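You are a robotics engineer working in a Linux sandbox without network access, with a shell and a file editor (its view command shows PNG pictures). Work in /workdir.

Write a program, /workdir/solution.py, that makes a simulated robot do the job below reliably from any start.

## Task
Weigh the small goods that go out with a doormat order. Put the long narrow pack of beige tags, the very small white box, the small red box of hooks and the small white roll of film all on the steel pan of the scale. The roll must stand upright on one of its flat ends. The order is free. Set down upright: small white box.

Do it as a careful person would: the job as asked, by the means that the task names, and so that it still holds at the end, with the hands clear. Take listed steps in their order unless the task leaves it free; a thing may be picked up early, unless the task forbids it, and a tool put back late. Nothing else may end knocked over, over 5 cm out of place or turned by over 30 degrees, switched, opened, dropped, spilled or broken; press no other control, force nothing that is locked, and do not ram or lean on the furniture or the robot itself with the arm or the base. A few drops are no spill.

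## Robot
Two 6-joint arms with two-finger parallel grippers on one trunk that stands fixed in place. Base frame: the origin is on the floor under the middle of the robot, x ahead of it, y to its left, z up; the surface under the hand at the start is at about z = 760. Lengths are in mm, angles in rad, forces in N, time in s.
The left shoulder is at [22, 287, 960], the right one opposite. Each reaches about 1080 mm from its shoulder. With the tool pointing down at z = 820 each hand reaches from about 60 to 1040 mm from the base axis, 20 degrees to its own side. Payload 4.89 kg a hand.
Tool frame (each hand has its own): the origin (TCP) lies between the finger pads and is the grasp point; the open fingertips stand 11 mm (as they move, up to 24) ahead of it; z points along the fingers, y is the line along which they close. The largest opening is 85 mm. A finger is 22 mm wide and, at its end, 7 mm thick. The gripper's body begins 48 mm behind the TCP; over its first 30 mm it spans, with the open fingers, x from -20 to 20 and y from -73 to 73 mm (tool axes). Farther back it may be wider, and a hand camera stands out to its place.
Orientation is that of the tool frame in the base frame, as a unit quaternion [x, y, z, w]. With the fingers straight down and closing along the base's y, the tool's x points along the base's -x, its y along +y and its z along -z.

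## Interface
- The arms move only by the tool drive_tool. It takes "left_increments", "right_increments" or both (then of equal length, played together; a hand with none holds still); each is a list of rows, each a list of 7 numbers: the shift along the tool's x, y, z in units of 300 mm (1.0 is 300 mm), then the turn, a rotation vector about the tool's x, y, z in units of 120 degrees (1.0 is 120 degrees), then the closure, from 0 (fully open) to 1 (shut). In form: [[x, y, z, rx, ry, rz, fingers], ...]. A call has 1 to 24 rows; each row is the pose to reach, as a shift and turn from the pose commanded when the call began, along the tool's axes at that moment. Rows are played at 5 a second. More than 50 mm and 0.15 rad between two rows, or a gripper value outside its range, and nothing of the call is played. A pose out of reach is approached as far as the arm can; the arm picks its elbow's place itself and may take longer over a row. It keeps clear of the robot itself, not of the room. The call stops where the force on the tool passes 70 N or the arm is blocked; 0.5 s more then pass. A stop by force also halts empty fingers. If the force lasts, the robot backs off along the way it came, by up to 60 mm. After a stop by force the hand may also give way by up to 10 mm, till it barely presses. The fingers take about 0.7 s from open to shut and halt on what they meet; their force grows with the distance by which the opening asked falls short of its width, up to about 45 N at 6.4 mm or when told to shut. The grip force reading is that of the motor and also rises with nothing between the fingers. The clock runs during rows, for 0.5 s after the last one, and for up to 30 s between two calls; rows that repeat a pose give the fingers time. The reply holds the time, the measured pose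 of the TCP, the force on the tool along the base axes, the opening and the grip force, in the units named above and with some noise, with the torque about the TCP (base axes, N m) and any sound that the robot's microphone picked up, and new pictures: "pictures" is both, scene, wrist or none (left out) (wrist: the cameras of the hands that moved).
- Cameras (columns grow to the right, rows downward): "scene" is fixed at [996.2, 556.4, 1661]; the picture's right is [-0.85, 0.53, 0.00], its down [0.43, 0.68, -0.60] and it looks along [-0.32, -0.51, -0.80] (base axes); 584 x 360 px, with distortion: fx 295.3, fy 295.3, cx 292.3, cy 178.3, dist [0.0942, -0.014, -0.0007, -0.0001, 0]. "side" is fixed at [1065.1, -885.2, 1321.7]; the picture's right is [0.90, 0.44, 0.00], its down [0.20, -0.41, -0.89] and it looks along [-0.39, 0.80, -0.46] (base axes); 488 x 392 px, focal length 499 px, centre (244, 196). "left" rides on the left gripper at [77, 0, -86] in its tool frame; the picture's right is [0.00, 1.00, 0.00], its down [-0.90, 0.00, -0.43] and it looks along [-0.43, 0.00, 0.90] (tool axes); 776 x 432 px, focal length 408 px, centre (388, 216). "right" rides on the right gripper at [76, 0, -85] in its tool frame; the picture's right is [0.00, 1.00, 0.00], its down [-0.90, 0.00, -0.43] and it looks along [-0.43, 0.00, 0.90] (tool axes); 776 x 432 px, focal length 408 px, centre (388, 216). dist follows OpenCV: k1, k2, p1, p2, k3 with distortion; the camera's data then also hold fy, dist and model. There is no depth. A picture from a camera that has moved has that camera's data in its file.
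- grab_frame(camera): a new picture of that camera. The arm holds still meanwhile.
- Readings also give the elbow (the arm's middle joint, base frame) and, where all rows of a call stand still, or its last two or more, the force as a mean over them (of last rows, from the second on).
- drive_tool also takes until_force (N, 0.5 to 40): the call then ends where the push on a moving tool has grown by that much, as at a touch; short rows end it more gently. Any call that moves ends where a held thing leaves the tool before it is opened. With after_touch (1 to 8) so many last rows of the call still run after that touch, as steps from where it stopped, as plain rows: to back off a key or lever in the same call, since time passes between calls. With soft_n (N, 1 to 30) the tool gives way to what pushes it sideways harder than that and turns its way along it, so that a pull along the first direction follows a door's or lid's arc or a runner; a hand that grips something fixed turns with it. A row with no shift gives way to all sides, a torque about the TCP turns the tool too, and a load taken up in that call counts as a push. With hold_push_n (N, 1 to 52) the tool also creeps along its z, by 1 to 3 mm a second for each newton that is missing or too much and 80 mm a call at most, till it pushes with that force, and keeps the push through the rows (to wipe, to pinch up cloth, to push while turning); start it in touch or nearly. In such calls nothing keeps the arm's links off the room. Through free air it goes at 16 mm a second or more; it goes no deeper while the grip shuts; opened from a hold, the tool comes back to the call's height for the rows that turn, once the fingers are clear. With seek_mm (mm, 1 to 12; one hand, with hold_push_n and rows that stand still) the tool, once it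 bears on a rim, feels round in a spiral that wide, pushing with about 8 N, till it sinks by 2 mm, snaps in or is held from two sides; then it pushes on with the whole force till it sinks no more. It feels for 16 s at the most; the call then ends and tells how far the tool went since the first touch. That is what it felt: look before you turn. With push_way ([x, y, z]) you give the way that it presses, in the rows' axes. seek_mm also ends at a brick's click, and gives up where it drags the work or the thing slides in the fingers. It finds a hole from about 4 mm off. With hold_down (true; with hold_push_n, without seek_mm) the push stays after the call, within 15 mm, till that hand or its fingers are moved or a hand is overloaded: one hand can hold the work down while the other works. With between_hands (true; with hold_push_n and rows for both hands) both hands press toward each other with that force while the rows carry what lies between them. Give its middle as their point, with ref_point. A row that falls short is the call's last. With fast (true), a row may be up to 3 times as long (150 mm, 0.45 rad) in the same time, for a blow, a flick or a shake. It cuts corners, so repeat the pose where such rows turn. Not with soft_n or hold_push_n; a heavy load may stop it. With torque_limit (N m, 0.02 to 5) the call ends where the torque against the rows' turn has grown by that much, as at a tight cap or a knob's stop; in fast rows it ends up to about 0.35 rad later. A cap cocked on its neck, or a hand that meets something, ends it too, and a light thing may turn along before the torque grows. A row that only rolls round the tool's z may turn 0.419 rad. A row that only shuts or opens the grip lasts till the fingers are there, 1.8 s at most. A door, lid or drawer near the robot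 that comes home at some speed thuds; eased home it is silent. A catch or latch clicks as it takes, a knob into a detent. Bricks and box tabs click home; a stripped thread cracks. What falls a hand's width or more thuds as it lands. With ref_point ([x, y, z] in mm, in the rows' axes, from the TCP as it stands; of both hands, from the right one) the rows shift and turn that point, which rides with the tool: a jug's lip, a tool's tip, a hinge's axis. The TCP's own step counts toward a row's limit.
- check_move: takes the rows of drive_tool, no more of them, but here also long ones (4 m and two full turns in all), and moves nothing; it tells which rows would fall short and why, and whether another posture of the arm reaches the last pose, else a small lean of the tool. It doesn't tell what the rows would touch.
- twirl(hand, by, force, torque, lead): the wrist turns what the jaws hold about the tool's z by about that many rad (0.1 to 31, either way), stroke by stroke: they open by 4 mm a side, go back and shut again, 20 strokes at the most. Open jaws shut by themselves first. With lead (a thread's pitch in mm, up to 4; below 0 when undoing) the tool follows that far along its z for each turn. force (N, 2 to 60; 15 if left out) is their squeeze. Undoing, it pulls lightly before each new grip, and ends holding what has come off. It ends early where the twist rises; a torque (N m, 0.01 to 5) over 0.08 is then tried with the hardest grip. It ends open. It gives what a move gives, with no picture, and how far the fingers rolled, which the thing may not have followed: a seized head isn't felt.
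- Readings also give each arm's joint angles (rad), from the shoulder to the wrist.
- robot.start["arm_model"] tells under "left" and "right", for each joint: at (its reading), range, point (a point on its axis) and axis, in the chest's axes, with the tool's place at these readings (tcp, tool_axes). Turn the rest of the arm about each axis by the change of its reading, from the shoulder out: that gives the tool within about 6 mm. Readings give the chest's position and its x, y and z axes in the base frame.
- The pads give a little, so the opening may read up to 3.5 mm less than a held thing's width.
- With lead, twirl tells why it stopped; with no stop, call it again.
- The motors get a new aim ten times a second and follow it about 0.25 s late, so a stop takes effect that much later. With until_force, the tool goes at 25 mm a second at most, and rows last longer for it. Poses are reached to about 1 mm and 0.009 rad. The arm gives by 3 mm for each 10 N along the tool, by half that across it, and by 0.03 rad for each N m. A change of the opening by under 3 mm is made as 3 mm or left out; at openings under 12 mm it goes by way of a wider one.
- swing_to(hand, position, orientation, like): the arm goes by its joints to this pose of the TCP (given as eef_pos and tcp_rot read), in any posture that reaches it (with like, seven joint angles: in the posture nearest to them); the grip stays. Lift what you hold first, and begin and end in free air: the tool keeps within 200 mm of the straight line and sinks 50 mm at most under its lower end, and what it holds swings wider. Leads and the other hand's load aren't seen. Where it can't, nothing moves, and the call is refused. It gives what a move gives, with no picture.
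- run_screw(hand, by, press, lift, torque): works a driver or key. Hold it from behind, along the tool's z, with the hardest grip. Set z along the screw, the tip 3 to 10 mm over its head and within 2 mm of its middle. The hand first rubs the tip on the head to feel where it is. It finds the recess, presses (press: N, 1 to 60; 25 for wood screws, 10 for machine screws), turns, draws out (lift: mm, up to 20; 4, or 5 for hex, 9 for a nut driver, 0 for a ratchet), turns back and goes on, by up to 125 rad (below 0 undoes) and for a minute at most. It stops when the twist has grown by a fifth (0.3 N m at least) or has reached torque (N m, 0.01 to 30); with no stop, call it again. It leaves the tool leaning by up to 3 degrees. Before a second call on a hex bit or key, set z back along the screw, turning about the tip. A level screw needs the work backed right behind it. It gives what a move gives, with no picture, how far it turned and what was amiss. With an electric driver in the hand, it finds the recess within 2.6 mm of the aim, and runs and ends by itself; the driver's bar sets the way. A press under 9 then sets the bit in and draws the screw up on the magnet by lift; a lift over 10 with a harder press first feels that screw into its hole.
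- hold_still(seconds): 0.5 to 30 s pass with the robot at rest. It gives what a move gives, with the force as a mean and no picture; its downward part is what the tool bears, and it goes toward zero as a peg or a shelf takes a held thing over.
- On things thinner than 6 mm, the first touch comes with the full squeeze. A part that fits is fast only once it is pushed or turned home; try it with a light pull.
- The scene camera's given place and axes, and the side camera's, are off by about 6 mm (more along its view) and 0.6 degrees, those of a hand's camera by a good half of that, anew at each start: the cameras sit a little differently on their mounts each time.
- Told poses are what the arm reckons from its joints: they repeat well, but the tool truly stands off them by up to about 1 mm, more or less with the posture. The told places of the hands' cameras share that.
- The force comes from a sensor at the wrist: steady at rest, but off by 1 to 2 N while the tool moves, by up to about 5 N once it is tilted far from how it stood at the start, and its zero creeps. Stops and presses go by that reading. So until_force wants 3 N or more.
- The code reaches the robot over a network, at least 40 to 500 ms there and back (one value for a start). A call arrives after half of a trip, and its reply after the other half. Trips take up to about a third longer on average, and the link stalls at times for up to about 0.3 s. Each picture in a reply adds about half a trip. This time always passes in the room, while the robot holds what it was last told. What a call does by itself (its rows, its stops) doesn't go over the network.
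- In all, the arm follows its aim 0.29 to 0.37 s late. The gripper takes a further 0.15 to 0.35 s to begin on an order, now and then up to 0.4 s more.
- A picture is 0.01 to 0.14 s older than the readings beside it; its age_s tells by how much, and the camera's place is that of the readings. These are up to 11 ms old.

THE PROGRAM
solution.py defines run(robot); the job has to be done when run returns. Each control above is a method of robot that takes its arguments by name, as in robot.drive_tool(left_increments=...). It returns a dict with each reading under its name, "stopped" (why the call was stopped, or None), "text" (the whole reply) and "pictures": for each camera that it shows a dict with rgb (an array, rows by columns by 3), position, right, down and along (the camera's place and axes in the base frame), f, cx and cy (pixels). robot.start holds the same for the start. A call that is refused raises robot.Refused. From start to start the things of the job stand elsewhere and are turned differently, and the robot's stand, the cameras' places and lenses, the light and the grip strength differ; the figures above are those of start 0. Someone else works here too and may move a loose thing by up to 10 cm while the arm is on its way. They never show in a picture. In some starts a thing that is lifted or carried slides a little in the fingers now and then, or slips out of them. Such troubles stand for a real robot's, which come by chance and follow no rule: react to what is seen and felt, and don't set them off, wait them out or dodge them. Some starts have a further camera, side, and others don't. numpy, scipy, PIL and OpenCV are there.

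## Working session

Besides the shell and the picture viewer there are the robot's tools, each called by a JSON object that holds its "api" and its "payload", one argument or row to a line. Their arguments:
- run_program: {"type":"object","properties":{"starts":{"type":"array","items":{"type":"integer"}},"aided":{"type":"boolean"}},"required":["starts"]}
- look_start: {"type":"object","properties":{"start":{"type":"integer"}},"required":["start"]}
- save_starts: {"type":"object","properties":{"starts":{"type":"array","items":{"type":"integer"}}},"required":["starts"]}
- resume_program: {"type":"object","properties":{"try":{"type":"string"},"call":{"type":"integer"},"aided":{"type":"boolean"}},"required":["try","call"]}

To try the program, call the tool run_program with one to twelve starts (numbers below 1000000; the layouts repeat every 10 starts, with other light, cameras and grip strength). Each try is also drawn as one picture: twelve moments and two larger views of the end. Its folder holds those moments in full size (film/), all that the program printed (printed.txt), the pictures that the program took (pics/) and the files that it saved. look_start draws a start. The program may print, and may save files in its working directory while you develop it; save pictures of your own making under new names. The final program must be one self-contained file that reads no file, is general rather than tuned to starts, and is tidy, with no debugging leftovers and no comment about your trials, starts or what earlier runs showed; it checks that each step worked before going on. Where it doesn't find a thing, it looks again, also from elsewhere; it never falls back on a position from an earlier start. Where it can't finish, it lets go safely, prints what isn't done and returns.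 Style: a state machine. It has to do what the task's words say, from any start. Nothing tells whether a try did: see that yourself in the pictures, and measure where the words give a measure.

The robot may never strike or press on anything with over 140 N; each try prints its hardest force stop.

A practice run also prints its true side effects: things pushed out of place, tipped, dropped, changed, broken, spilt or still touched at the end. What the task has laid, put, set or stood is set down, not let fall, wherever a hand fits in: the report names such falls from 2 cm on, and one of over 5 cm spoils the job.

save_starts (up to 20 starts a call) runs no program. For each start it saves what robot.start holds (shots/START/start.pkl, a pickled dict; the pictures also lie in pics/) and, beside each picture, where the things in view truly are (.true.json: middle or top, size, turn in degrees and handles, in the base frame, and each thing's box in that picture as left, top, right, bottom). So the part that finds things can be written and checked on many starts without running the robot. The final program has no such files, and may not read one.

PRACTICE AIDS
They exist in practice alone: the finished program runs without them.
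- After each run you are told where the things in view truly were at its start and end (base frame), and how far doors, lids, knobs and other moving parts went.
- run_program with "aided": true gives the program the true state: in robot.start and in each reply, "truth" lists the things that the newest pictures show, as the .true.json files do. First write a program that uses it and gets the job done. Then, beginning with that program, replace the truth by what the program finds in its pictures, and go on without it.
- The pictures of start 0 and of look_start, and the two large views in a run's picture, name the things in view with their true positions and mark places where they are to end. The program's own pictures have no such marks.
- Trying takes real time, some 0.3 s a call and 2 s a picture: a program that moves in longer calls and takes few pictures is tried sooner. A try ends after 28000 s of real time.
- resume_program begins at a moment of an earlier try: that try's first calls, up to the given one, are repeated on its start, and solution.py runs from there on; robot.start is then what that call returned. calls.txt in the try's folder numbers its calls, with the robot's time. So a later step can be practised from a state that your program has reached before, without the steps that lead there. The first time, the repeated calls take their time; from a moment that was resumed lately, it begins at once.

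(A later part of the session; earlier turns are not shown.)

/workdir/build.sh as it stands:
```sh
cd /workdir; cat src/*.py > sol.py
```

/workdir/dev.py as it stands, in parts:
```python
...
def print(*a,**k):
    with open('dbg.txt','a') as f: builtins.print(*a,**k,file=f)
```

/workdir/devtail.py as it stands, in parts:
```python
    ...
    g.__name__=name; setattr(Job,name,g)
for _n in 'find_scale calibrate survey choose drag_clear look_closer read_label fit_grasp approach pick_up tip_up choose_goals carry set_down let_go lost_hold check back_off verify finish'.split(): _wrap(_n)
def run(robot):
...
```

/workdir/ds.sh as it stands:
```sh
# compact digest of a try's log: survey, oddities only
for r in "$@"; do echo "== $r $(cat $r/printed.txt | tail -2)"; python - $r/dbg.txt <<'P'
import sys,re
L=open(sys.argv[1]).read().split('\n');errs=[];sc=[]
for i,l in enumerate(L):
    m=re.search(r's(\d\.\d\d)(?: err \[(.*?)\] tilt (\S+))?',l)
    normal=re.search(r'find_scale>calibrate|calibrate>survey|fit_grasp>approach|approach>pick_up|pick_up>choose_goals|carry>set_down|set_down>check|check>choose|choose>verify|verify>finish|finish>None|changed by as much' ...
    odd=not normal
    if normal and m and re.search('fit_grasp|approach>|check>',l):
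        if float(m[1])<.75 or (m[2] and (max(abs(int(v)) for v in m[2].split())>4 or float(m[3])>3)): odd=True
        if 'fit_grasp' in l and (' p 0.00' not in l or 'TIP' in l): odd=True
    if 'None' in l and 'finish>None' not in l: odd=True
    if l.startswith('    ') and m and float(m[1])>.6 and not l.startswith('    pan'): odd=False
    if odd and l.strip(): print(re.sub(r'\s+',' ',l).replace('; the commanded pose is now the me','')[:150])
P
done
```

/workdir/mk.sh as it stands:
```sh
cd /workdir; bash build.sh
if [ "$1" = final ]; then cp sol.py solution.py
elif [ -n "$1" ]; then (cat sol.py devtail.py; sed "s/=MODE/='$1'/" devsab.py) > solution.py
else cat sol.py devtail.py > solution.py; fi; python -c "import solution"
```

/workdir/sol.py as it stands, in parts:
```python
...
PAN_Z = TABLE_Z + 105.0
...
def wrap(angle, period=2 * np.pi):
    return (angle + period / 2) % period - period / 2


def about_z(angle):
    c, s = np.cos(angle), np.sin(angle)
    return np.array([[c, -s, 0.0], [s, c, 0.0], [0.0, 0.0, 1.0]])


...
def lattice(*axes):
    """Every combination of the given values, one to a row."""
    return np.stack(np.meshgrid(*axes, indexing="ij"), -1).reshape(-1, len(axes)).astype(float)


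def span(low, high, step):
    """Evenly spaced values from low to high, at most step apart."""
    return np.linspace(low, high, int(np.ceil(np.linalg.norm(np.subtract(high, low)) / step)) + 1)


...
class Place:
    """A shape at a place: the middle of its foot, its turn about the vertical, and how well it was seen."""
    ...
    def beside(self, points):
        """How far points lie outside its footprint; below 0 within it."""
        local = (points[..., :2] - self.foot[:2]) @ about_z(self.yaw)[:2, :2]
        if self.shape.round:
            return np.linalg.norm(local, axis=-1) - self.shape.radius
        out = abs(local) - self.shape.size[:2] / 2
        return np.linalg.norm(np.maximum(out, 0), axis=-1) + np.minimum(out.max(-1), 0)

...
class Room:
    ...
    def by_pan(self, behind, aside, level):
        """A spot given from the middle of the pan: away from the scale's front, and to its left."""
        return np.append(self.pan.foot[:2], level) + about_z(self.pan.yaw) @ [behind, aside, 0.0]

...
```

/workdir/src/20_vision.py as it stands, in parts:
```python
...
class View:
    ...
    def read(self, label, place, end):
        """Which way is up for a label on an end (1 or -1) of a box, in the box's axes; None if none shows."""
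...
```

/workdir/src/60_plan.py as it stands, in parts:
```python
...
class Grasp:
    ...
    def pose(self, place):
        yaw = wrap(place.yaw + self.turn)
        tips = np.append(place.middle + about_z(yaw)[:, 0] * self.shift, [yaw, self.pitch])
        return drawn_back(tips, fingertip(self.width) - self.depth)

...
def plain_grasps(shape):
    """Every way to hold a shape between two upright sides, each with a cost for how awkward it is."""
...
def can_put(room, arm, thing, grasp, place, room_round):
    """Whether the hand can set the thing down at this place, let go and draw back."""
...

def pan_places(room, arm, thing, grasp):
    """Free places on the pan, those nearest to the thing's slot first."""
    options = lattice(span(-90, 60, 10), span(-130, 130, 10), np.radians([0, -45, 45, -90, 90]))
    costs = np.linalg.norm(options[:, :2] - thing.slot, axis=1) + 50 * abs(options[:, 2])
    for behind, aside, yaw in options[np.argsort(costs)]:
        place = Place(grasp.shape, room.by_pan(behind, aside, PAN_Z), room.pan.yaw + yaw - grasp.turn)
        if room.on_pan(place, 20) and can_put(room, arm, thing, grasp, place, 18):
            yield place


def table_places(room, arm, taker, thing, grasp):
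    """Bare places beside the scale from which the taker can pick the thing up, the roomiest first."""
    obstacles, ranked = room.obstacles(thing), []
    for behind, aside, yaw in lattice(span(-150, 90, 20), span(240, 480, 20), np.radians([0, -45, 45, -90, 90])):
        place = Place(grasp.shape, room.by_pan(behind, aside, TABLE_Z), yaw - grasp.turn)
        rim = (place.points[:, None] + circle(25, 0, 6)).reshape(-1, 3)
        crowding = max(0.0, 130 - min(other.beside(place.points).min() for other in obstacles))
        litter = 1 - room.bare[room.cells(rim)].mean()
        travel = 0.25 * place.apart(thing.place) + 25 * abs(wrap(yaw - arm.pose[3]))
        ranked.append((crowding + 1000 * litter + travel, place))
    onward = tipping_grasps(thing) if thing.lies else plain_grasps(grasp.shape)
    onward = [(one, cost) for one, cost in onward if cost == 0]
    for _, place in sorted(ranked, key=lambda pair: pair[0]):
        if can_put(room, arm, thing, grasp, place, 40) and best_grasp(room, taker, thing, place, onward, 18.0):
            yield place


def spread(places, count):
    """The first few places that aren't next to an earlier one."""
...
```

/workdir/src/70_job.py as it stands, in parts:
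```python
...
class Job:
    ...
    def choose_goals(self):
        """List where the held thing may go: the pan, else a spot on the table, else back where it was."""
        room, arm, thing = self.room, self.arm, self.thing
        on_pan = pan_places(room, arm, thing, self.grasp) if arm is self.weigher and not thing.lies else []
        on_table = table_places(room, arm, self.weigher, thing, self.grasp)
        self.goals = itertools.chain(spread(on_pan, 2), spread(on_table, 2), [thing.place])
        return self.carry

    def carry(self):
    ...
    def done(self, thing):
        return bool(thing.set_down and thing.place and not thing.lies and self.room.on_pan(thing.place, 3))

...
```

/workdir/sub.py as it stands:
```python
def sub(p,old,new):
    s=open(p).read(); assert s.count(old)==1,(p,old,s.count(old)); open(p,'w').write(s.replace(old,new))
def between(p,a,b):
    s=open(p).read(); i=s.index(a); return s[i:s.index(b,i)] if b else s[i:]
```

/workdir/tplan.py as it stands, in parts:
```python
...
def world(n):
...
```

```bash
cd /workdir; cat tplan.py | head -40; python - <<'E'
from sub import *
P='src/60_plan.py'
s=open(P).read()
a=s.index('def pan_places'); b=s.index('def table_places')
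s=s[:a]+'''def pan_places(room, arm, thing, grasp, waiting):
    """Free places on the pan, first those near the thing's slot and away from the slots of the waiting things."""
    kept_free = [Place(other.shapes[0], room.by_pan(*other.slot, PAN_Z), room.pan.yaw) for other in waiting]
    hand_room, ranked = np.interp(grasp.shape.size[2], (26, 45), (32, 55)), []
    for behind, aside, yaw in lattice(span(-90, 60, 10), span(-130, 130, 10), np.radians([0, -45, 45, -90, 90])):
        place = Place(grasp.shape, room.by_pan(behind, aside, PAN_Z), room.pan.yaw + yaw - grasp.turn)
        if room.on_pan(place, 20):
            crowding = sum(max(0.0, hand_room - other.beside(place.points).min()) for other in kept_free)
            ranked.append((np.linalg.norm(np.subtract((behind, aside), thing.slot)) + 50 * abs(yaw) + 5 * crowding, place))
    for _, place in sorted(ranked, key=lambda pair: pair[0]):
        if can_put(room, arm, thing, grasp, place, 18):
            yield place


'''+s[b:]
s=s.replace('''            ranked.append((np.linalg.norm(np.subtract((behind, aside), thing.slot)) + 50 * abs(yaw) + 5 * crowding, place))
''','''            off_slot = np.hypot(behind - thing.slot[0], aside - thing.slot[1]) + 50 * abs(yaw)
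            ranked.append((off_slot + 5 * crowding, place))
''')
open(P,'w').write(s)
J='src/70_job.py'
sub(J,'''        room, arm, thing = self.room, self.arm, self.thing
        on_pan = pan_places(room, arm, thing, self.grasp) if arm is self.weigher and not thing.lies else []
        on_table = table_places(room, arm, self.weigher, thing, self.grasp)
        self.goals = itertools.chain(spread(on_pan, 2), spread(on_table, 2), [thing.place])
        return self.carry
''','''        room, arm, thing, grasp = self.room, self.arm, self.thing, self.grasp
        weighs = arm is self.weigher and not thing.lies
        waiting = [other for other in self.things if other is not thing and not self.done(other)]
        on_pan = list(spread(pan_places(room, arm, thing, grasp, waiting), 2)) if weighs else []
        on_table = spread(table_places(room, arm, self.weigher, thing, grasp), 2)
        self.goals = itertools.chain(on_pan, on_table, [thing.place])
        return self.make_room if weighs and not on_pan and not grasp.pitch else self.carry

    def make_room(self):
        """The pan has no free place: what stands off its slot is to be put there first."""
        for other in filter(self.done, self.things):
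            other.set_down = np.linalg.norm(other.place.foot - self.room.by_pan(*other.slot, PAN_Z)) < 25
        return self.carry
''')
sub('devtail.py','choose_goals carry','choose_goals make_room carry')
E
bash build.sh
cat > tpack.py <<'E'
from tplan import *
import time
rng=np.random.default_rng(int(sys.argv[1])); bad=0
for i in range(int(sys.argv[2])):
    J=world(int(rng.integers(10)));R=J.room;out=[]
    order=list(J.things)
    if i%3==2: rng.shuffle(order)
    for t in order:
        gs=[g for g,c in plain_grasps(t.shapes[0]) if i and rng.random()<np.exp(-c*.8) or c==0]
        g=gs[rng.integers(len(gs))] if i else gs[0]
        for k in range(2):
            t0=time.process_time()
            ps=list(spread(pan_places(R,J.weigher,t,g,[o for o in J.things if o is not t and not J.done(o)]),2))
            if ps: break
            out.append('  (none p%.2f)'%g.pitch); g=next(g for g,c in plain_grasps(t.shapes[0]) if c==0)
        if not ps: out.append('FAIL '+t.name);bad+=1;continue
        t.place=ps[0];t.set_down=True
        l=(t.place.foot-R.pan.foot)@about_z(R.pan.yaw)
        out.append('%s p%.2f%s(%.0f,%.0f,%.0f) %.0fs'%(t.name[:3],g.pitch,'L'*int(g.lengthwise),l[0],l[1],np.degrees(wrap(g.pose(t.place)[3])),time.process_time()-t0))
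    print(' '.join(out),flush=True)
print('bad',bad)
E
(timeout 500 python tpack.py 1 30 > s1.out & timeout 500 python tpack.py 2 30 > s2.out; wait); cat s1.out; grep -c . s2.out; grep -E "FAIL|bad" s2.out
```

```text
from tp import *
import pickle
class Rb:
    Refused=KeyError
    def __init__(s,n): s.start=pickle.load(open(f'shots/{n}/start.pkl','rb'))
def world(n):
    T={}
    for f in glob.glob(f'shots/{n}/pics/*.true.json'):
        for t in json.load(open(f))['things']: T[t['name']]=t
    e={'T':{k:T[v] for k,v in NAMES.items() if v in T}}
    J=Job(Rb(n));R=J.room
    f,y=truth(e,'pan');R.pan=Place(PAN,f,wrap(y,np.pi));R.bare[:]=True;R.unseen=0.
    d=R.pan.foot-[710,-350,855]
    for f,y,s in(((697,267),-.052,BLACK_BOX),((518,229),0,TAPE),((536,334),0,TAPE)): R.clutter.append(Place(s,np.append(f,760)+d,y))
    g=R.grid-d;R.bare=(g[:,0]<785)&~((abs(g[:,0]-705)<45)&(abs(g[:,1]-15)<60))&(g[:,1]<400)
    for t,k in zip(J.things,('red','white','roll','tags')):
        f,y=truth(e,k);f[2]=760;t.place=Place(t.shapes[0],f,0 if k=='roll' else y)
    return J
if __name__=='__main__':
  for n in map(int,sys.argv[1:]):
    J=world(n);R=J.room;print('layout',n,R.pan.foot)
    for t in J.things:
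        for _ in range(2):
            t0=time.time()
            for arm in J.arms.values():
                g=next_grasp(R,arm,t)
                if g: break
            if not g: print('  NO GRASP',t.name);break
            arm.pose=g.pose(t.place);arm.gap=g.width;J.arm=arm;J.thing=t;J.grasp=g;t1=time.time()
            J.choose_goals();goal=next(J.goals);t2=time.time()
            load=(t.place.points-arm.pose[:3])@tool(arm.pose)
            way=R.low_way(arm,g.pose(goal),t,load,g.lift)
            d=way[:,2]-arm.pose[2]
            print('  %-5s %s at %s yaw %4.0f p %.2f w %d sh %3.0f op %d free %.0f -> %s yaw %.0f len %.0f lift %s (%.1f %.1f %.1f)'%(t.name[:5],arm.hand[0],t.place.foot[:2].round(),np.degrees(arm.pose[3]),g.pitch,g.width,g.shift,g.opening,R.clearance(arm,g.way_in(t.place),g.opening,760,t),goal.foot.round(),np.degrees(way[-1,3]),np.linalg.norm(np.diff(way[:,:2],axis=0),axis=1).sum(),d[np.linspace(0,len(d)-1,8).astype(int)].round().astype(int),t1-t0,t2-t1,time.time()-t2))
            t.place=goal;t.set_down=True
            if J.done(t): break
red p0.00(-50,-110,0) 0s sma p0.00(20,-50,0) 1s rol p0.00(-40,10,0) 1s pac p0.00(0,110,0) 1s
red p-0.50(-50,-90,-45) 1s sma p0.00L(20,-50,0) 1s rol p0.25(-40,10,0) 1s pac p0.50(0,110,0) 1s
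rol p0.00(-60,10,0) 1s pac p0.25(0,110,0) 0s red p0.00(-50,-110,0) 0s sma p0.00(20,-50,0) 1s
red p-0.75(-50,-90,-45) 1s sma p0.00(20,-50,0) 1s rol p-0.25(-40,10,0) 1s pac p0.65(0,110,0) 1s
red p-0.25(-50,-110,0) 1s sma p0.00(20,-50,0) 1s rol p0.00(-40,10,0) 1s pac p0.25(0,110,0) 1s
rol p0.00(-60,10,0) 1s red p0.00(-50,-110,0) 0s sma p0.65L(40,-50,0) 1s pac p0.00(0,110,0) 0s
red p0.00(-50,-110,0) 1s sma p0.00L(20,-50,0) 1s rol p0.00(-40,10,0) 1s   (none p-0.50) pac p0.00(0,110,0) 1s
red p0.00(-50,-110,0) 0s sma p-0.50(20,-50,-90) 1s rol p-0.50(-60,-20,-45) 1s pac p0.00(0,110,0) 0s
sma p0.00(30,-40,0) 1s pac p-0.25(-70,50,-90) 1s red p0.00(-40,-100,0) 0s rol p0.25(0,30,0) 0s
red p-0.25L(-60,-100,0) 1s sma p-0.75(20,-70,-45) 2s rol p0.00(-40,10,0) 0s pac p-0.95(40,50,90) 1s
red p0.50L(-60,-100,0) 1s sma p0.65L(20,-50,0) 1s rol p0.00(-40,10,0) 1s pac p0.00(0,110,0) 1s
rol p0.00(-60,10,0) 1s pac p0.00(0,110,0) 0s sma p0.00L(30,-30,0) 1s red p-0.25(-50,-100,0) 2s
red p0.00L(-60,-100,0) 1s sma p-0.25(20,-50,-90) 1s rol p0.25(-40,10,0) 1s   (none p-0.25) pac p0.00(0,110,0) 1s
red p-0.50(-50,-90,-45) 1s sma p0.25(20,-50,0) 1s rol p-0.75(-40,10,-90) 1s pac p0.00(0,110,0) 1s
rol p-0.75(-60,10,-90) 1s pac p0.00(0,110,0) 0s red p0.00(-50,-110,0) 0s sma p0.65(40,-50,0) 0s
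red p0.50(-50,-110,0) 0s sma p0.00(20,-50,0) 1s rol p0.00(-40,10,0) 1s pac p0.25(0,110,0) 1s
red p0.25(-50,-110,0) 0s sma p0.00(20,-50,0) 0s rol p0.00(-40,10,0) 1s pac p0.00(0,110,0) 1s
sma p0.00(30,-40,0) 1s pac p0.25(0,110,0) 0s red p0.00L(-40,-100,0) 1s rol p0.25(-40,10,0) 0s
red p0.65(-50,-110,0) 0s sma p-0.25L(20,-50,-90) 1s rol p-0.25(-40,10,0) 1s pac p0.25(0,110,0) 1s
red p0.25(-50,-110,0) 0s sma p-0.50L(20,-50,-90) 1s rol p0.00(-40,10,0) 1s pac p0.00(-10,110,0) 1s
red p0.25(-50,-110,0) 0s rol p-0.25(-60,10,0) 1s pac p0.50(0,110,0) 0s sma p0.00L(20,-50,0) 0s
red p0.00L(-60,-100,0) 0s sma p0.00(20,-50,0) 0s rol p0.00(-40,10,0) 1s pac p0.00(0,110,0) 1s
red p0.65(-50,-110,0) 0s sma p0.25(20,-50,0) 0s rol p0.25(-40,10,0) 1s pac p0.25(0,110,0) 1s
sma p0.00L(30,-30,0) 1s pac p0.25(0,110,0) 0s red p0.25L(-40,-100,0) 1s rol p0.00(-40,10,0) 0s
red p0.25L(-60,-100,0) 0s sma p0.25(20,-50,0) 1s rol p0.00(-40,10,0) 1s pac p0.00(0,110,0) 1s
red p-0.25L(-60,-100,0) 0s sma p-0.25(20,-50,-90) 1s rol p0.65(-40,10,0) 1s pac p0.25(0,110,0) 1s
sma p0.00(30,-40,0) 1s red p-0.25(-40,-100,0) 1s rol p0.50(-40,10,0) 1s pac p0.00(0,110,0) 1s
red p0.00(-50,-110,0) 0s sma p0.25(20,-50,0) 0s rol p0.00(-40,10,0) 1s pac p0.50(0,110,0) 0s
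red p0.00(-50,-110,0) 0s sma p0.00L(20,-50,0) 0s rol p0.25(-40,10,0) 1s   (none p-0.50) pac p0.00(0,110,0) 1s
sma p-0.50L(50,-90,-45) 1s pac p-0.50(40,50,90) 1s red p-0.50(-50,-90,-45) 1s rol p0.00(-40,10,0) 0s
bad 0
31
bad 0
```

```bash
cd /workdir; bash mk.sh; awk 'length>120{print FILENAME":"FNR": "$0}' src/*.py
```

```text
(no output)
```

{"api": "run_program", "payload": {
  "starts": [48,50,51,52,53,54,55,56,57,58,59],
  "aided": true
}}

```text
start 48: the program ran to its end; ended at 571 s after 232 calls; force stops 0; side effects: none; picture: runs/021_start48/film.png
truly, at the start (base frame, mm): white film roll middle [828.0, 215.0, 792.0], turned -90.0 degrees; parcel scale pan top [660.0, -450.0, 865.0], turned -90.0 degrees; pack of kraft tags middle [842.0, 268.0, 769.0], turned -92.0 degrees; small white box middle [445.0, 42.0, 773.0], turned 70.0 degrees; red box of hooks middle [496.0, -145.0, 772.0], turned 174.0 degrees; parcel scale middle [640.0, -450.0, 970.0], turned -90.0 degrees; black divider board middle [622.0, 197.0, 835.0], turned -111.0 degrees; parcel scale tare button middle [496.0, -510.0, 824.0], slid to -0.0 (shut 0.0, open 2.0); mat grip pack middle [613.0, 101.0, 776.0], turned -93.0 degrees; amber parcel tape middle [468.0, 129.0, 782.0], turned -90.0 degrees; mat grip pack middle [611.0, 146.0, 776.0], turned -93.0 degrees; mat grip pack middle [609.0, 101.0, 768.0], turned -93.0 degrees; black grip box middle [647.0, 167.0, 797.0], turned -93.0 degrees; mat grip pack middle [619.0, 145.0, 768.0], turned -93.0 degrees; mat grip pack middle [621.0, 190.0, 776.0], turned -93.0 degrees; mat grip pack middle [617.0, 190.0, 768.0], turned -93.0 degrees
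truly, at the end (base frame, mm): white film roll middle [623.0, -439.0, 896.0], turned -86.0 degrees; parcel scale pan top [660.0, -450.0, 865.0], turned -90.0 degrees; pack of kraft tags middle [664.0, -339.0, 873.0], turned -90.0 degrees; small white box middle [684.0, -499.0, 878.0], turned 90.0 degrees; red box of hooks middle [611.0, -559.0, 877.0], turned 180.0 degrees; parcel scale tare button middle [496.0, -510.0, 824.0], slid to -0.0 (shut 0.0, open 2.0); parcel scale middle [640.0, -450.0, 970.0], turned -90.0 degrees
truly, parts that move: parcel scale tare button slides from 0 (shut) to 2 (open) mm: -0 at the start, -0 to -0 on the way, -0 at the end; top drawer unit drawer slides from 0 (shut) to 455 (open) mm: 0 at the start, 0 to 0 on the way, 0 at the end; stapler arm turns from 0 (shut) to 9 (open) degrees: -0 at the start, -0 to -0 on the way, -0 at the end
All four things are on the pan.

start 50: the program ran to its end; ended at 351 s after 134 calls; force stops 0; side effects: none; picture: runs/021_start50/film.png
truly, at the start (base frame, mm): white film roll middle [878.0, 315.0, 792.0], turned -90.0 degrees; parcel scale pan top [710.0, -350.0, 865.0], turned -90.0 degrees; pack of kraft tags middle [892.0, 367.0, 769.0], turned -93.0 degrees; small white box middle [755.0, 38.0, 773.0], turned 24.0 degrees; red box of hooks middle [507.0, -125.0, 772.0], turned -105.0 degrees; parcel scale tare button middle [546.0, -410.0, 824.0], slid to -0.0 (shut 0.0, open 2.0); parcel scale middle [690.0, -350.0, 970.0], turned -90.0 degrees; black divider board middle [672.0, 297.0, 835.0], turned -112.0 degrees; amber parcel tape middle [518.0, 229.0, 782.0], turned -90.0 degrees; yellow parcel tape middle [536.0, 334.0, 784.0], turned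 -90.0 degrees; mat grip pack middle [663.0, 201.0, 776.0], turned -93.0 degrees; mat grip pack middle [661.0, 246.0, 776.0], turned -93.0 degrees; mat grip pack middle [669.0, 245.0, 768.0], turned -93.0 degrees; mat grip pack middle [671.0, 290.0, 776.0], turned -93.0 degrees; black grip box middle [697.0, 267.0, 797.0], turned -93.0 degrees; mat grip pack middle [667.0, 290.0, 768.0], turned -93.0 degrees
truly, at the end (base frame, mm): white film roll middle [669.0, -342.0, 896.0], turned -89.0 degrees; parcel scale pan top [710.0, -350.0, 865.0], turned -90.0 degrees; pack of kraft tags middle [709.0, -241.0, 873.0], turned -89.0 degrees; small white box middle [730.0, -401.0, 878.0], turned 91.0 degrees; red box of hooks middle [663.0, -462.0, 877.0], turned -179.0 degrees; parcel scale tare button middle [546.0, -410.0, 824.0], slid to -0.0 (shut 0.0, open 2.0)
truly, parts that move: parcel scale tare button slides from 0 (shut) to 2 (open) mm: -0 at the start, -0 to -0 on the way, -0 at the end; top drawer unit drawer slides from 0 (shut) to 455 (open) mm: 0 at the start, 0 to 0 on the way, 0 at the end; stapler arm turns from 0 (shut) to 9 (open) degrees: -0 at the start, -0 to -0 on the way, -0 at the end
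All four things are on the pan.

start 51: the program ran to its end; ended at 394 s after 137 calls; force stops 0; side effects: none; picture: runs/021_start51/film.png
truly, at the start (base frame, mm): white film roll middle [892.0, 198.0, 792.0], turned -176.0 degrees; parcel scale pan top [710.0, -450.0, 865.0], turned -90.0 degrees; pack of kraft tags middle [892.0, 267.0, 769.0], turned -93.0 degrees; small white box middle [756.0, -28.0, 773.0], turned -27.0 degrees; red box of hooks middle [589.0, -213.0, 772.0], turned 135.0 degrees; parcel scale middle [690.0, -450.0, 970.0], turned -90.0 degrees; black divider board middle [672.0, 197.0, 835.0], turned -112.0 degrees; parcel scale tare button middle [546.0, -510.0, 824.0], slid to -0.0 (shut 0.0, open 2.0); mat grip pack middle [661.0, 146.0, 776.0], turned -93.0 degrees; mat grip pack middle [663.0, 101.0, 776.0], turned -93.0 degrees; amber parcel tape middle [518.0, 129.0, 782.0], turned -90.0 degrees; black grip box middle [697.0, 167.0, 797.0], turned -93.0 degrees; mat grip pack middle [659.0, 101.0, 768.0], turned -93.0 degrees; mat grip pack middle [671.0, 190.0, 776.0], turned -93.0 degrees; mat grip pack middle [669.0, 145.0, 768.0], turned -93.0 degrees; mat grip pack middle [667.0, 190.0, 768.0], turned -93.0 degrees
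truly, at the end (base frame, mm): white film roll middle [670.0, -437.0, 896.0], turned -177.0 degrees; parcel scale pan top [710.0, -450.0, 865.0], turned -90.0 degrees; pack of kraft tags middle [710.0, -337.0, 873.0], turned -90.0 degrees; small white box middle [729.0, -497.0, 878.0], turned -90.0 degrees; red box of hooks middle [661.0, -557.0, 877.0], turned 180.0 degrees; parcel scale tare button middle [546.0, -510.0, 824.0], slid to -0.0 (shut 0.0, open 2.0)
truly, parts that move: parcel scale tare button slides from 0 (shut) to 2 (open) mm: -0 at the start, -0 to -0 on the way, -0 at the end; stapler arm turns from 0 (shut) to 9 (open) degrees: -0 at the start, -0 to -0 on the way, -0 at the end
All four things are on the pan.

start 52: the program ran to its end; ended at 559 s after 224 calls; force stops 0; side effects: none; picture: runs/021_start52/film.png
truly, at the start (base frame, mm): white film roll middle [878.0, 265.0, 792.0], turned -90.0 degrees; parcel scale pan top [710.0, -400.0, 865.0], turned -90.0 degrees; pack of kraft tags middle [892.0, 317.0, 769.0], turned -93.0 degrees; small white box middle [703.0, -176.0, 773.0], turned 20.0 degrees; red box of hooks middle [577.0, -175.0, 772.0], turned 168.0 degrees; parcel scale tare button middle [546.0, -460.0, 824.0], slid to -0.0 (shut 0.0, open 2.0); parcel scale middle [690.0, -400.0, 970.0], turned -90.0 degrees; black divider board middle [672.0, 247.0, 835.0], turned -112.0 degrees; amber parcel tape middle [518.0, 179.0, 782.0], turned -90.0 degrees; mat grip pack middle [663.0, 151.0, 776.0], turned -93.0 degrees; mat grip pack middle [661.0, 196.0, 776.0], turned -93.0 degrees; yellow parcel tape middle [536.0, 284.0, 784.0], turned -90.0 degrees; mat grip pack middle [669.0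, 195.0, 768.0], turned -93.0 degrees; black grip box middle [697.0, 217.0, 797.0], turned -93.0 degrees; mat grip pack middle [671.0, 240.0, 776.0], turned -93.0 degrees; mat grip pack middle [667.0, 240.0, 768.0], turned -93.0 degrees
truly, at the end (base frame, mm): white film roll middle [671.0, -392.0, 896.0], turned -150.0 degrees; parcel scale pan top [710.0, -400.0, 865.0], turned -90.0 degrees; pack of kraft tags middle [711.0, -292.0, 873.0], turned -91.0 degrees; small white box middle [729.0, -453.0, 878.0], turned 89.0 degrees; red box of hooks middle [648.0, -501.0, 877.0], turned 90.0 degrees; parcel scale tare button middle [546.0, -460.0, 824.0], slid to -0.0 (shut 0.0, open 2.0)
truly, parts that move: parcel scale tare button slides from 0 (shut) to 2 (open) mm: -0 at the start, -0 to -0 on the way, -0 at the end; stapler arm turns from 0 (shut) to 9 (open) degrees: -0 at the start, -0 to -0 on the way, -0 at the end
All four things are on the pan.

start 53: the program ran to its end; ended at 363 s after 141 calls; force stops 0; side effects: none; picture: runs/021_start53/film.png
truly, at the start (base frame, mm): white film roll middle [828.0, 315.0, 792.0], turned -90.0 degrees; parcel scale pan top [660.0, -350.0, 865.0], turned -90.0 degrees; pack of kraft tags middle [842.0, 367.0, 769.0], turned -93.0 degrees; small white box middle [475.0, 55.0, 773.0], turned -89.0 degrees; red box of hooks middle [509.0, -119.0, 772.0], turned 90.0 degrees; parcel scale middle [640.0, -350.0, 970.0], turned -90.0 degrees; black divider board middle [622.0, 297.0, 835.0], turned -112.0 degrees; mat grip pack middle [613.0, 201.0, 776.0], turned -93.0 degrees; amber parcel tape middle [468.0, 229.0, 782.0], turned -90.0 degrees; mat grip pack middle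 [611.0, 246.0, 776.0], turned -93.0 degrees; mat grip pack middle [609.0, 201.0, 768.0], turned -93.0 degrees; black grip box middle [647.0, 267.0, 797.0], turned -93.0 degrees; mat grip pack middle [619.0, 245.0, 768.0], turned -93.0 degrees; mat grip pack middle [621.0, 290.0, 776.0], turned -93.0 degrees; mat grip pack middle [617.0, 290.0, 768.0], turned -93.0 degrees; yellow parcel tape middle [486.0, 334.0, 784.0], turned -90.0 degrees
truly, at the end (base frame, mm): white film roll middle [624.0, -339.0, 896.0], turned -90.0 degrees; parcel scale pan top [660.0, -350.0, 865.0], turned -90.0 degrees; pack of kraft tags middle [661.0, -240.0, 873.0], turned -90.0 degrees; small white box middle [682.0, -399.0, 878.0], turned -89.0 degrees; red box of hooks middle [614.0, -459.0, 877.0], turned -179.0 degrees; parcel scale tare button middle [496.0, -410.0, 824.0], slid to -0.0 (shut 0.0, open 2.0); yellow parcel tape middle [486.0, 334.0, 784.0], turned -90.0 degrees; white ballpoint pen middle [533.0, 391.0, 766.0], turned -93.0 degrees
truly, parts that move: parcel scale tare button slides from 0 (shut) to 2 (open) mm: -0 at the start, -0 to -0 on the way, -0 at the end; stapler arm turns from 0 (shut) to 9 (open) degrees: -0 at the start, -0 to -0 on the way, -0 at the end
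All four things are on the pan.

start 54: the program ran to its end; ended at 353 s after 133 calls; force stops 0; side effects: none; picture: runs/021_start54/film.png
truly, at the start (base frame, mm): white film roll middle [878.0, 265.0, 792.0], turned -90.0 degrees; parcel scale pan top [710.0, -400.0, 865.0], turned -90.0 degrees; pack of kraft tags middle [892.0, 317.0, 769.0], turned -93.0 degrees; small white box middle [697.0, -123.0, 773.0], turned 55.0 degrees; red box of hooks middle [482.0, -153.0, 772.0], turned -29.0 degrees; black divider board middle [672.0, 247.0, 835.0], turned -112.0 degrees; amber parcel tape middle [518.0, 179.0, 782.0], turned -90.0 degrees; parcel scale middle [690.0, -400.0, 970.0], turned -90.0 degrees; yellow parcel tape middle [536.0, 284.0, 784.0], turned -90.0 degrees; mat grip pack middle [661.0, 196.0, 776.0], turned -93.0 degrees; mat grip pack middle [663.0, 151.0, 776.0], turned -93.0 degrees; parcel scale tare button middle [546.0, -460.0, 824.0], slid to -0.0 (shut 0.0, open 2.0); mat grip pack middle [671.0, 240.0, 776.0], turned -93.0 degrees; mat grip pack middle [669.0, 195.0, 768.0], turned -93.0 degrees; black grip box middle [697.0, 217.0, 797.0], turned -93.0 degrees; mat grip pack middle [667.0, 240.0, 768.0], turned -93.0 degrees
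truly, at the end (base frame, mm): white film roll middle [670.0, -391.0, 896.0], turned -90.0 degrees; parcel scale pan top [710.0, -400.0, 865.0], turned -90.0 degrees; pack of kraft tags middle [710.0, -290.0, 873.0], turned -90.0 degrees; small white box middle [728.0, -451.0, 878.0], turned 90.0 degrees; red box of hooks middle [659.0, -510.0, 877.0], turned 0.0 degrees; parcel scale tare button middle [546.0, -460.0, 824.0], slid to -0.0 (shut 0.0, open 2.0)
truly, parts that move: parcel scale tare button slides from 0 (shut) to 2 (open) mm: -0 at the start, -0 to -0 on the way, -0 at the end; top drawer unit drawer slides from 0 (shut) to 455 (open) mm: 0 at the start, 0 to 0 on the way, 0 at the end; stapler arm turns from 0 (shut) to 9 (open) degrees: -0 at the start, -0 to -0 on the way, -0 at the end
All four things are on the pan.

start 55: the program ran to its end; ended at 447 s after 172 calls; force stops 0; side effects: none; picture: runs/021_start55/film.png
truly, at the start (base frame, mm): white film roll middle [836.0, 254.0, 792.0], turned -98.0 degrees; parcel scale pan top [660.0, -400.0, 865.0], turned -90.0 degrees; pack of kraft tags middle [842.0, 317.0, 769.0], turned -93.0 degrees; small white box middle [594.0, -54.0, 773.0], turned 123.0 degrees; red box of hooks middle [445.0, -111.0, 772.0], turned 127.0 degrees; parcel scale middle [640.0, -400.0, 970.0], turned -90.0 degrees; black divider board middle [622.0, 247.0, 835.0], turned -112.0 degrees; amber parcel tape middle [468.0, 179.0, 782.0], turned -90.0 degrees; mat grip pack middle [613.0, 151.0, 776.0], turned -93.0 degrees; mat grip pack middle [611.0, 196.0, 776.0], turned -93.0 degrees; black grip box middle [647.0, 217.0, 797.0], turned -93.0 degrees; yellow parcel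 tape middle [486.0, 284.0, 784.0], turned -90.0 degrees; mat grip pack middle [621.0, 240.0, 776.0], turned -93.0 degrees; mat grip pack middle [619.0, 195.0, 768.0], turned -93.0 degrees; mat grip pack middle [617.0, 240.0, 768.0], turned -93.0 degrees; mat grip pack middle [620.0, 284.0, 776.0], turned -93.0 degrees
truly, at the end (base frame, mm): white film roll middle [620.0, -389.0, 896.0], turned -81.0 degrees; parcel scale pan top [660.0, -400.0, 865.0], turned -90.0 degrees; pack of kraft tags middle [659.0, -289.0, 873.0], turned -89.0 degrees; small white box middle [681.0, -449.0, 878.0], turned 91.0 degrees; red box of hooks middle [599.0, -500.0, 877.0], turned -89.0 degrees; parcel scale tare button middle [496.0, -460.0, 824.0], slid to -0.0 (shut 0.0, open 2.0); parcel scale middle [640.0, -400.0, 970.0], turned -90.0 degrees
truly, parts that move: parcel scale tare button slides from 0 (shut) to 2 (open) mm: -0 at the start, -0 to -0 on the way, -0 at the end; top drawer unit drawer slides from 0 (shut) to 455 (open) mm: 0 at the start, 0 to 0 on the way, 0 at the end; stapler arm turns from 0 (shut) to 9 (open) degrees: -0 at the start, -0 to -0 on the way, -0 at the end
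All four things are on the pan.

start 56: the program ran to its end; ended at 442 s after 172 calls; force stops 0; side effects: none; picture: runs/021_start56/film.png
truly, at the start (base frame, mm): white film roll middle [778.0, 315.0, 792.0], turned -90.0 degrees; parcel scale pan top [610.0, -350.0, 865.0], turned -90.0 degrees; pack of kraft tags middle [792.0, 367.0, 769.0], turned -93.0 degrees; small white box middle [637.0, -58.0, 773.0], turned -49.0 degrees; red box of hooks middle [469.0, -109.0, 772.0], turned -29.0 degrees; parcel scale middle [590.0, -350.0, 970.0], turned -90.0 degrees; black divider board middle [572.0, 297.0, 835.0], turned -112.0 degrees; mat grip pack middle [563.0, 201.0, 776.0], turned -93.0 degrees; mat grip pack middle [559.0, 201.0, 768.0], turned -93.0 degrees; mat grip pack middle [561.0, 246.0, 776.0], turned -93.0 degrees; black grip box middle [597.0, 267.0, 797.0], turned -93.0 degrees; mat grip pack middle [569.0, 245.0, 768.0], turned -93.0 degrees; amber parcel tape middle [418.0, 229.0, 782.0], turned -90.0 degrees; mat grip pack middle [571.0, 290.0, 776.0], turned -93.0 degrees; shipping label middle [605.0, 15.0, 761.0], its own corners [[564.0, -48.0, 761.0], [640.0, -52.0, 760.0], [646.0, 78.0, 761.0], [570.0, 82.0, 761.0]], 100% lying open; orange crayon marker middle [659.0, 256.0, 774.0], turned 177.0 degrees
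truly, at the end (base frame, mm): white film roll middle [569.0, -340.0, 896.0], turned -90.0 degrees; parcel scale pan top [610.0, -350.0, 865.0], turned -90.0 degrees; pack of kraft tags middle [609.0, -239.0, 873.0], turned -90.0 degrees; small white box middle [627.0, -399.0, 878.0], turned -90.0 degrees; red box of hooks middle [560.0, -460.0, 877.0], turned 0.0 degrees; parcel scale tare button middle [446.0, -410.0, 824.0], slid to -0.0 (shut 0.0, open 2.0); parcel scale middle [590.0, -350.0, 970.0], turned -90.0 degrees; yellow parcel tape middle [436.0, 334.0, 784.0], turned -90.0 degrees; black divider board middle [572.0, 297.0, 835.0], turned -112.0 degrees; white ballpoint pen middle [483.0, 391.0, 766.0], turned -93.0 degrees
truly, parts that move: parcel scale tare button slides from 0 (shut) to 2 (open) mm: -0 at the start, -0 to -0 on the way, -0 at the end; stapler arm turns from 0 (shut) to 9 (open) degrees: -0 at the start, -0 to -0 on the way, -0 at the end
All four things are on the pan.

start 57: the program ran to its end; ended at 351 s after 133 calls; force stops 0; side effects: none; picture: runs/021_start57/film.png
truly, at the start (base frame, mm): white film roll middle [828.0, 265.0, 792.0], turned -90.0 degrees; parcel scale pan top [660.0, -400.0, 865.0], turned -90.0 degrees; pack of kraft tags middle [842.0, 317.0, 769.0], turned -93.0 degrees; small white box middle [540.0, -25.0, 773.0], turned -43.0 degrees; red box of hooks middle [718.0, -151.0, 772.0], turned 62.0 degrees; parcel scale middle [640.0, -400.0, 970.0], turned -90.0 degrees; parcel scale tare button middle [496.0, -460.0, 824.0], slid to -0.0 (shut 0.0, open 2.0); black divider board middle [622.0, 247.0, 835.0], turned -112.0 degrees; amber parcel tape middle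 [468.0, 179.0, 782.0], turned -90.0 degrees; mat grip pack middle [613.0, 151.0, 776.0], turned -93.0 degrees; mat grip pack middle [611.0, 196.0, 776.0], turned -93.0 degrees; yellow parcel tape middle [486.0, 284.0, 784.0], turned -90.0 degrees; black grip box middle [647.0, 217.0, 797.0], turned -93.0 degrees; mat grip pack middle [609.0, 151.0, 768.0], turned -93.0 degrees; mat grip pack middle [621.0, 240.0, 776.0], turned -93.0 degrees; mat grip pack middle [619.0, 195.0, 768.0], turned -93.0 degrees
truly, at the end (base frame, mm): white film roll middle [619.0, -389.0, 896.0], turned -89.0 degrees; parcel scale pan top [660.0, -400.0, 865.0], turned -90.0 degrees; pack of kraft tags middle [659.0, -289.0, 873.0], turned -89.0 degrees; small white box middle [681.0, -448.0, 878.0], turned -89.0 degrees; red box of hooks middle [609.0, -509.0, 877.0], turned -179.0 degrees; parcel scale tare button middle [496.0, -460.0, 824.0], slid to -0.0 (shut 0.0, open 2.0); parcel scale middle [640.0, -400.0, 970.0], turned -90.0 degrees
truly, parts that move: parcel scale tare button slides from 0 (shut) to 2 (open) mm: -0 at the start, -0 to -0 on the way, -0 at the end; stapler arm turns from 0 (shut) to 9 (open) degrees: -0 at the start, -0 to -0 on the way, -0 at the end
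All four things are on the pan.

start 58: the program ran to its end; ended at 337 s after 126 calls; force stops 0; side effects: none; picture: runs/021_start58/film.png
truly, at the start (base frame, mm): white film roll middle [828.0, 215.0, 792.0], turned -90.0 degrees; parcel scale pan top [660.0, -450.0, 865.0], turned -90.0 degrees; pack of kraft tags middle [842.0, 267.0, 769.0], turned -93.0 degrees; small white box middle [445.0, 42.0, 773.0], turned 70.0 degrees; red box of hooks middle [496.0, -145.0, 772.0], turned 174.0 degrees; black divider board middle [622.0, 197.0, 835.0], turned -112.0 degrees; parcel scale middle [640.0, -450.0, 970.0], turned -90.0 degrees; mat grip pack middle [613.0, 101.0, 776.0], turned -93.0 degrees; parcel scale tare button middle [496.0, -510.0, 824.0], slid to -0.0 (shut 0.0, open 2.0); amber parcel tape middle [468.0, 129.0, 782.0], turned -90.0 degrees; mat grip pack middle [611.0, 146.0, 776.0], turned -93.0 degrees; mat grip pack middle [609.0, 101.0, 768.0], turned -93.0 degrees; black grip box middle [647.0, 167.0, 797.0], turned -93.0 degrees; mat grip pack middle [619.0, 145.0, 768.0], turned -93.0 degrees; mat grip pack middle [621.0, 190.0, 776.0], turned -93.0 degrees; mat grip pack middle [617.0, 190.0, 768.0], turned -93.0 degrees
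truly, at the end (base frame, mm): white film roll middle [616.0, -440.0, 896.0], turned -166.0 degrees; parcel scale pan top [660.0, -450.0, 865.0], turned -90.0 degrees; pack of kraft tags middle [659.0, -341.0, 873.0], turned -91.0 degrees; small white box middle [673.0, -502.0, 878.0], turned -91.0 degrees; red box of hooks middle [606.0, -561.0, 877.0], turned 179.0 degrees; parcel scale tare button middle [496.0, -510.0, 824.0], slid to -0.0 (shut 0.0, open 2.0); parcel scale middle [640.0, -450.0, 970.0], turned -90.0 degrees
truly, parts that move: parcel scale tare button slides from 0 (shut) to 2 (open) mm: -0 at the start, -0 to -0 on the way, -0 at the end; stapler arm turns from 0 (shut) to 9 (open) degrees: -0 at the start, -0 to -0 on the way, -0 at the end
All four things are on the pan.

start 59: the program ran to its end; ended at 343 s after 134 calls; force stops 0; side effects: none; picture: runs/021_start59/film.png
truly, at the start (base frame, mm): white film roll middle [878.0, 215.0, 792.0], turned -90.0 degrees; parcel scale pan top [710.0, -450.0, 865.0], turned -90.0 degrees; pack of kraft tags middle [892.0, 267.0, 769.0], turned -93.0 degrees; small white box middle [662.0, -248.0, 773.0], turned 35.0 degrees; red box of hooks middle [598.0, -147.0, 772.0], turned 157.0 degrees; parcel scale middle [690.0, -450.0, 970.0], turned -90.0 degrees; parcel scale tare button middle [546.0, -510.0, 824.0], slid to -0.0 (shut 0.0, open 2.0); amber parcel tape middle [518.0, 129.0, 782.0], turned -90.0 degrees; black divider board middle [672.0, 197.0, 835.0], turned -112.0 degrees; yellow parcel tape middle [536.0, 234.0, 784.0], turned -90.0 degrees; mat grip pack middle [663.0, 101.0, 776.0], turned -93.0 degrees; mat grip pack middle [661.0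, 146.0, 776.0], turned -93.0 degrees; mat grip pack middle [669.0, 145.0, 768.0], turned -93.0 degrees; mat grip pack middle [671.0, 190.0, 776.0], turned -93.0 degrees; black grip box middle [697.0, 167.0, 797.0], turned -93.0 degrees; shipping label middle [705.0, -85.0, 761.0], its own corners [[664.0, -148.0, 761.0], [740.0, -152.0, 761.0], [746.0, -22.0, 761.0], [670.0, -18.0, 761.0]], 100% lying open
truly, at the end (base frame, mm): white film roll middle [671.0, -442.0, 896.0], turned -89.0 degrees; parcel scale pan top [710.0, -450.0, 865.0], turned -90.0 degrees; pack of kraft tags middle [711.0, -341.0, 873.0], turned -90.0 degrees; small white box middle [732.0, -502.0, 878.0], turned 91.0 degrees; red box of hooks middle [663.0, -562.0, 877.0], turned -180.0 degrees; parcel scale tare button middle [546.0, -510.0, 824.0], slid to -0.0 (shut 0.0, open 2.0)
truly, parts that move: parcel scale tare button slides from 0 (shut) to 2 (open) mm: -0 at the start, -0 to -0 on the way, -0 at the end; stapler arm turns from 0 (shut) to 9 (open) degrees: -0 at the start, -0 to -0 on the way, -0 at the end
All four things are on the pan.
```

```bash
cd /workdir; bash ds.sh runs/021_start* | grep -v -E "lost_hold>check|RAISED Slipped|survey>choose|array\(|101x101" | sed 's/stopped in row [0-9]* //; s/the held thing left the tool.*\[ *\([0-9]*\.\) /SLIP [\1 /' | cut -c1-140
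```

```text
== runs/021_start48 All four things are on the pan.
 86.2 #32 p13 approach>choose (1s) red 70x45x24 [ 495 -144 760] y-6 s0.99 err [-17 63 0] tilt 0
 stop#59 (right hand): SLIP [525. -155. 824.] 28.8 [0.3, -0.2, 0.4]
 164.1 #66 p20 look_closer>read_label (3s) 
 178.4 #71 p22 read_label>fit_grasp (2s) upside [0. 0. 1.]
 stop#134 (left hand): SLIP [856. 164. 821.] 0.0 [-0.3, -0.6, -0.3]
 350.5 #139 p33 check>choose (2s) pack 165x26x16 [857 197 760] y-0 s0.73 err [ 0 1 -5] tilt 3
 359.8 #143 p35 fit_grasp>approach (0s) pack 165x26x16 [862 196 760] y1 s0.72 err [ 5 0 -5] tilt 3 | left yaw 1 p 0.00 w 26 sh 0 op 50
 368.5 #147 p36 approach>pick_up (1s) pack 165x26x16 [859 196 760] y0 s0.72 err [ 2 0 -5] tilt 3
 stop#169 (right hand): SLIP [560. -137. 821.] 0.0 [0.2, 0.4, 1.1]
 stop#183 (right hand): SLIP [558. -138. 819.] 0.0 [0.0, 0.1, 0.3]
 stop#197 (right hand): SLIP [636. -266. 911.] 0.0 [1.0, 0.3, -0.2]
 492.0 #202 p46 choose>drag_clear (1s) 
 522.5 #211 p47 drag_clear>check (4s) 
== runs/021_start50 All four things are on the pan.
== runs/021_start51 All four things are on the pan.
 roll of film 58x58x62 [895 196 760] y0 s0.45
 138.2 #48 p17 fit_grasp>approach (0s) small 40x21x26 [757 -28 760] y63 s0.74 err [1 0 0] tilt 1 | right yaw 63 p 0.00 w 21 sh 0 op 45
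 144.2 #51 p18 approach>pick_up (1s) small 40x21x26 [757 -29 760] y64 s0.74 err [ 1 -1 0] tilt 1
== runs/021_start52 All four things are on the pan.
 stop#34 (right hand): SLIP [594. -201. 905.] 33.1 [-0.4, 0.1, -0.2]
 108.0 #41 p15 fit_grasp>approach (0s) red 70x45x24 [ 584 -186 760] y-13 s0.94 err [-1 1 0] tilt 0 | right yaw 77 p -0.25 w 70 sh 0 op 85
 stop#85 (left hand): SLIP [614. -36. 848.] 33.8 [-0.2, 0.3, 0.5]
 stop#100 (right hand): SLIP [669. -183. 899.] 9.1 [-0.4, 0.5, -0.3]
 263.2 #105 p26 check>choose (3s) roll 62x58x58 [ 730 -175 760] y-2 s0.89 err [2 0 0] tilt 90
 270.3 #107 p27 fit_grasp>approach (0s) roll 62x58x58 [ 727 -175 760] y-1 s0.95 err [-1 0 0] tilt 90 | right yaw 89 p 0.00 w 62 sh 0 op 85
 277.4 #110 p28 approach>pick_up (1s) roll 62x58x58 [ 727 -175 760] y-1 s0.95 err [-1 0 0] tilt 90
 307.0 #121 p29 check>choose (2s) roll 62x58x58 [584 -57 760] y-44 s0.88 err [-1 1 0] tilt 90
 312.9 #123 p30 fit_grasp>approach (0s) roll 62x58x58 [695 -59 760] y-3 s0.90 err [110 -1 0] tilt 90 | right yaw -3 p 0.00 w 58 sh 0 op 82
 329.0 #129 p31 approach>choose (1s) roll 62x58x58 [695 -59 760] y-3 s0.90 err [110 -1 0] tilt 90
 335.3 #133 p33 fit_grasp>approach (0s) roll 62x58x58 [583 -58 760] y-46 s0.82 err [-2 0 0] tilt 90 | right yaw 134 p 0.61 w 58 sh 0 op 82 T
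 344.5 #137 p34 approach>pick_up (2s) roll 62x58x58 [584 -59 760] y-46 s0.82 err [-1 -1 0] tilt 90
 353.8 #140 p34 pick_up>tip_up (0s) gap 57.8
 358.1 #141 p34 tip_up>carry (0s) 
 391.0 #156 p37 approach>choose (0s) roll 58x58x62 [584 -57 760] y0 s0.91 err [ 1 -63 0] tilt 0
 stop#166 (right hand): SLIP [602. -59. 847.] 8.4 [-0.7, 0.5, 0.4]
 stop#199 (left hand): SLIP [564. -21. 807.] 0.0 [-0.2, -0.1, 0.6]
== runs/021_start53 All four things are on the pan.
 130.9 #49 p16 approach>choose (1s) small 40x21x26 [475 55 760] y3 s0.84 err [-52 -19 0] tilt 0
== runs/021_start54 All four things are on the pan.
== runs/021_start55 All four things are on the pan.
 stop#34 (right hand): SLIP [580. -195. 904.] 9.2 [-0.2, 0.0, 0.2]
 111.7 #41 p15 fit_grasp>approach (0s) red 70x45x24 [ 571 -186 760] y-29 s1.00 err [ 0 -1 0] tilt 0 | right yaw -119 p 0.25 w 70 sh 0 op 85
 162.2 #60 p18 fit_grasp>approach (0s) small 40x21x26 [594 -55 760] y33 s0.72 err [ 0 -1 0] tilt 1 | right yaw 33 p 0.00 w 21 sh 0 op 45
 167.4 #63 p19 approach>pick_up (1s) small 40x21x26 [594 -55 760] y33 s0.72 err [ 0 -1 0] tilt 1
 stop#103 (right hand): SLIP [545. -118. 855.] 10.0 [-0.9, -0.1, 0.3]
 396.7 #151 p34 approach>choose (1s) pack 165x26x16 [507 0 760] y0 s0.97 err [ 21 -50 0] tilt 0
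== runs/021_start56 All four things are on the pan.
 stop#123 (right hand): SLIP [570. -98. 821.] 0.0 [-0.4, 0.6, 0.2]
 stop#137 (right hand): SLIP [594. -184. 914.] 0.0 [0.3, -0.1, 0.4]
 360.3 #142 p32 choose>drag_clear (1s) 
 393.0 #151 p33 drag_clear>check (6s) 
== runs/021_start57 All four things are on the pan.
== runs/021_start58 All four things are on the pan.
 126.3 #49 p16 approach>choose (1s) small 40x21x26 [444 41 760] y-20 s0.94 err [-59 -13 0] tilt 0
 183.7 #70 p20 fit_grasp>approach (0s) roll 58x58x62 [827 215 760] y0 s0.92 err [-1 0 -1] tilt 0 | right yaw 75 p 0.65 w 58 sh 0 op 72
== runs/021_start59 All four things are on the pan.
 roll of film 58x58x62 [881 215 760] y0 s0.46
 119.2 #44 p15 fit_grasp>approach (0s) small 40x21x26 [ 663 -249 760] y-54 s0.78 err [ 1 -1 0] tilt 0 | right yaw -54 p 0.50 w 21 sh 0 op 45
```

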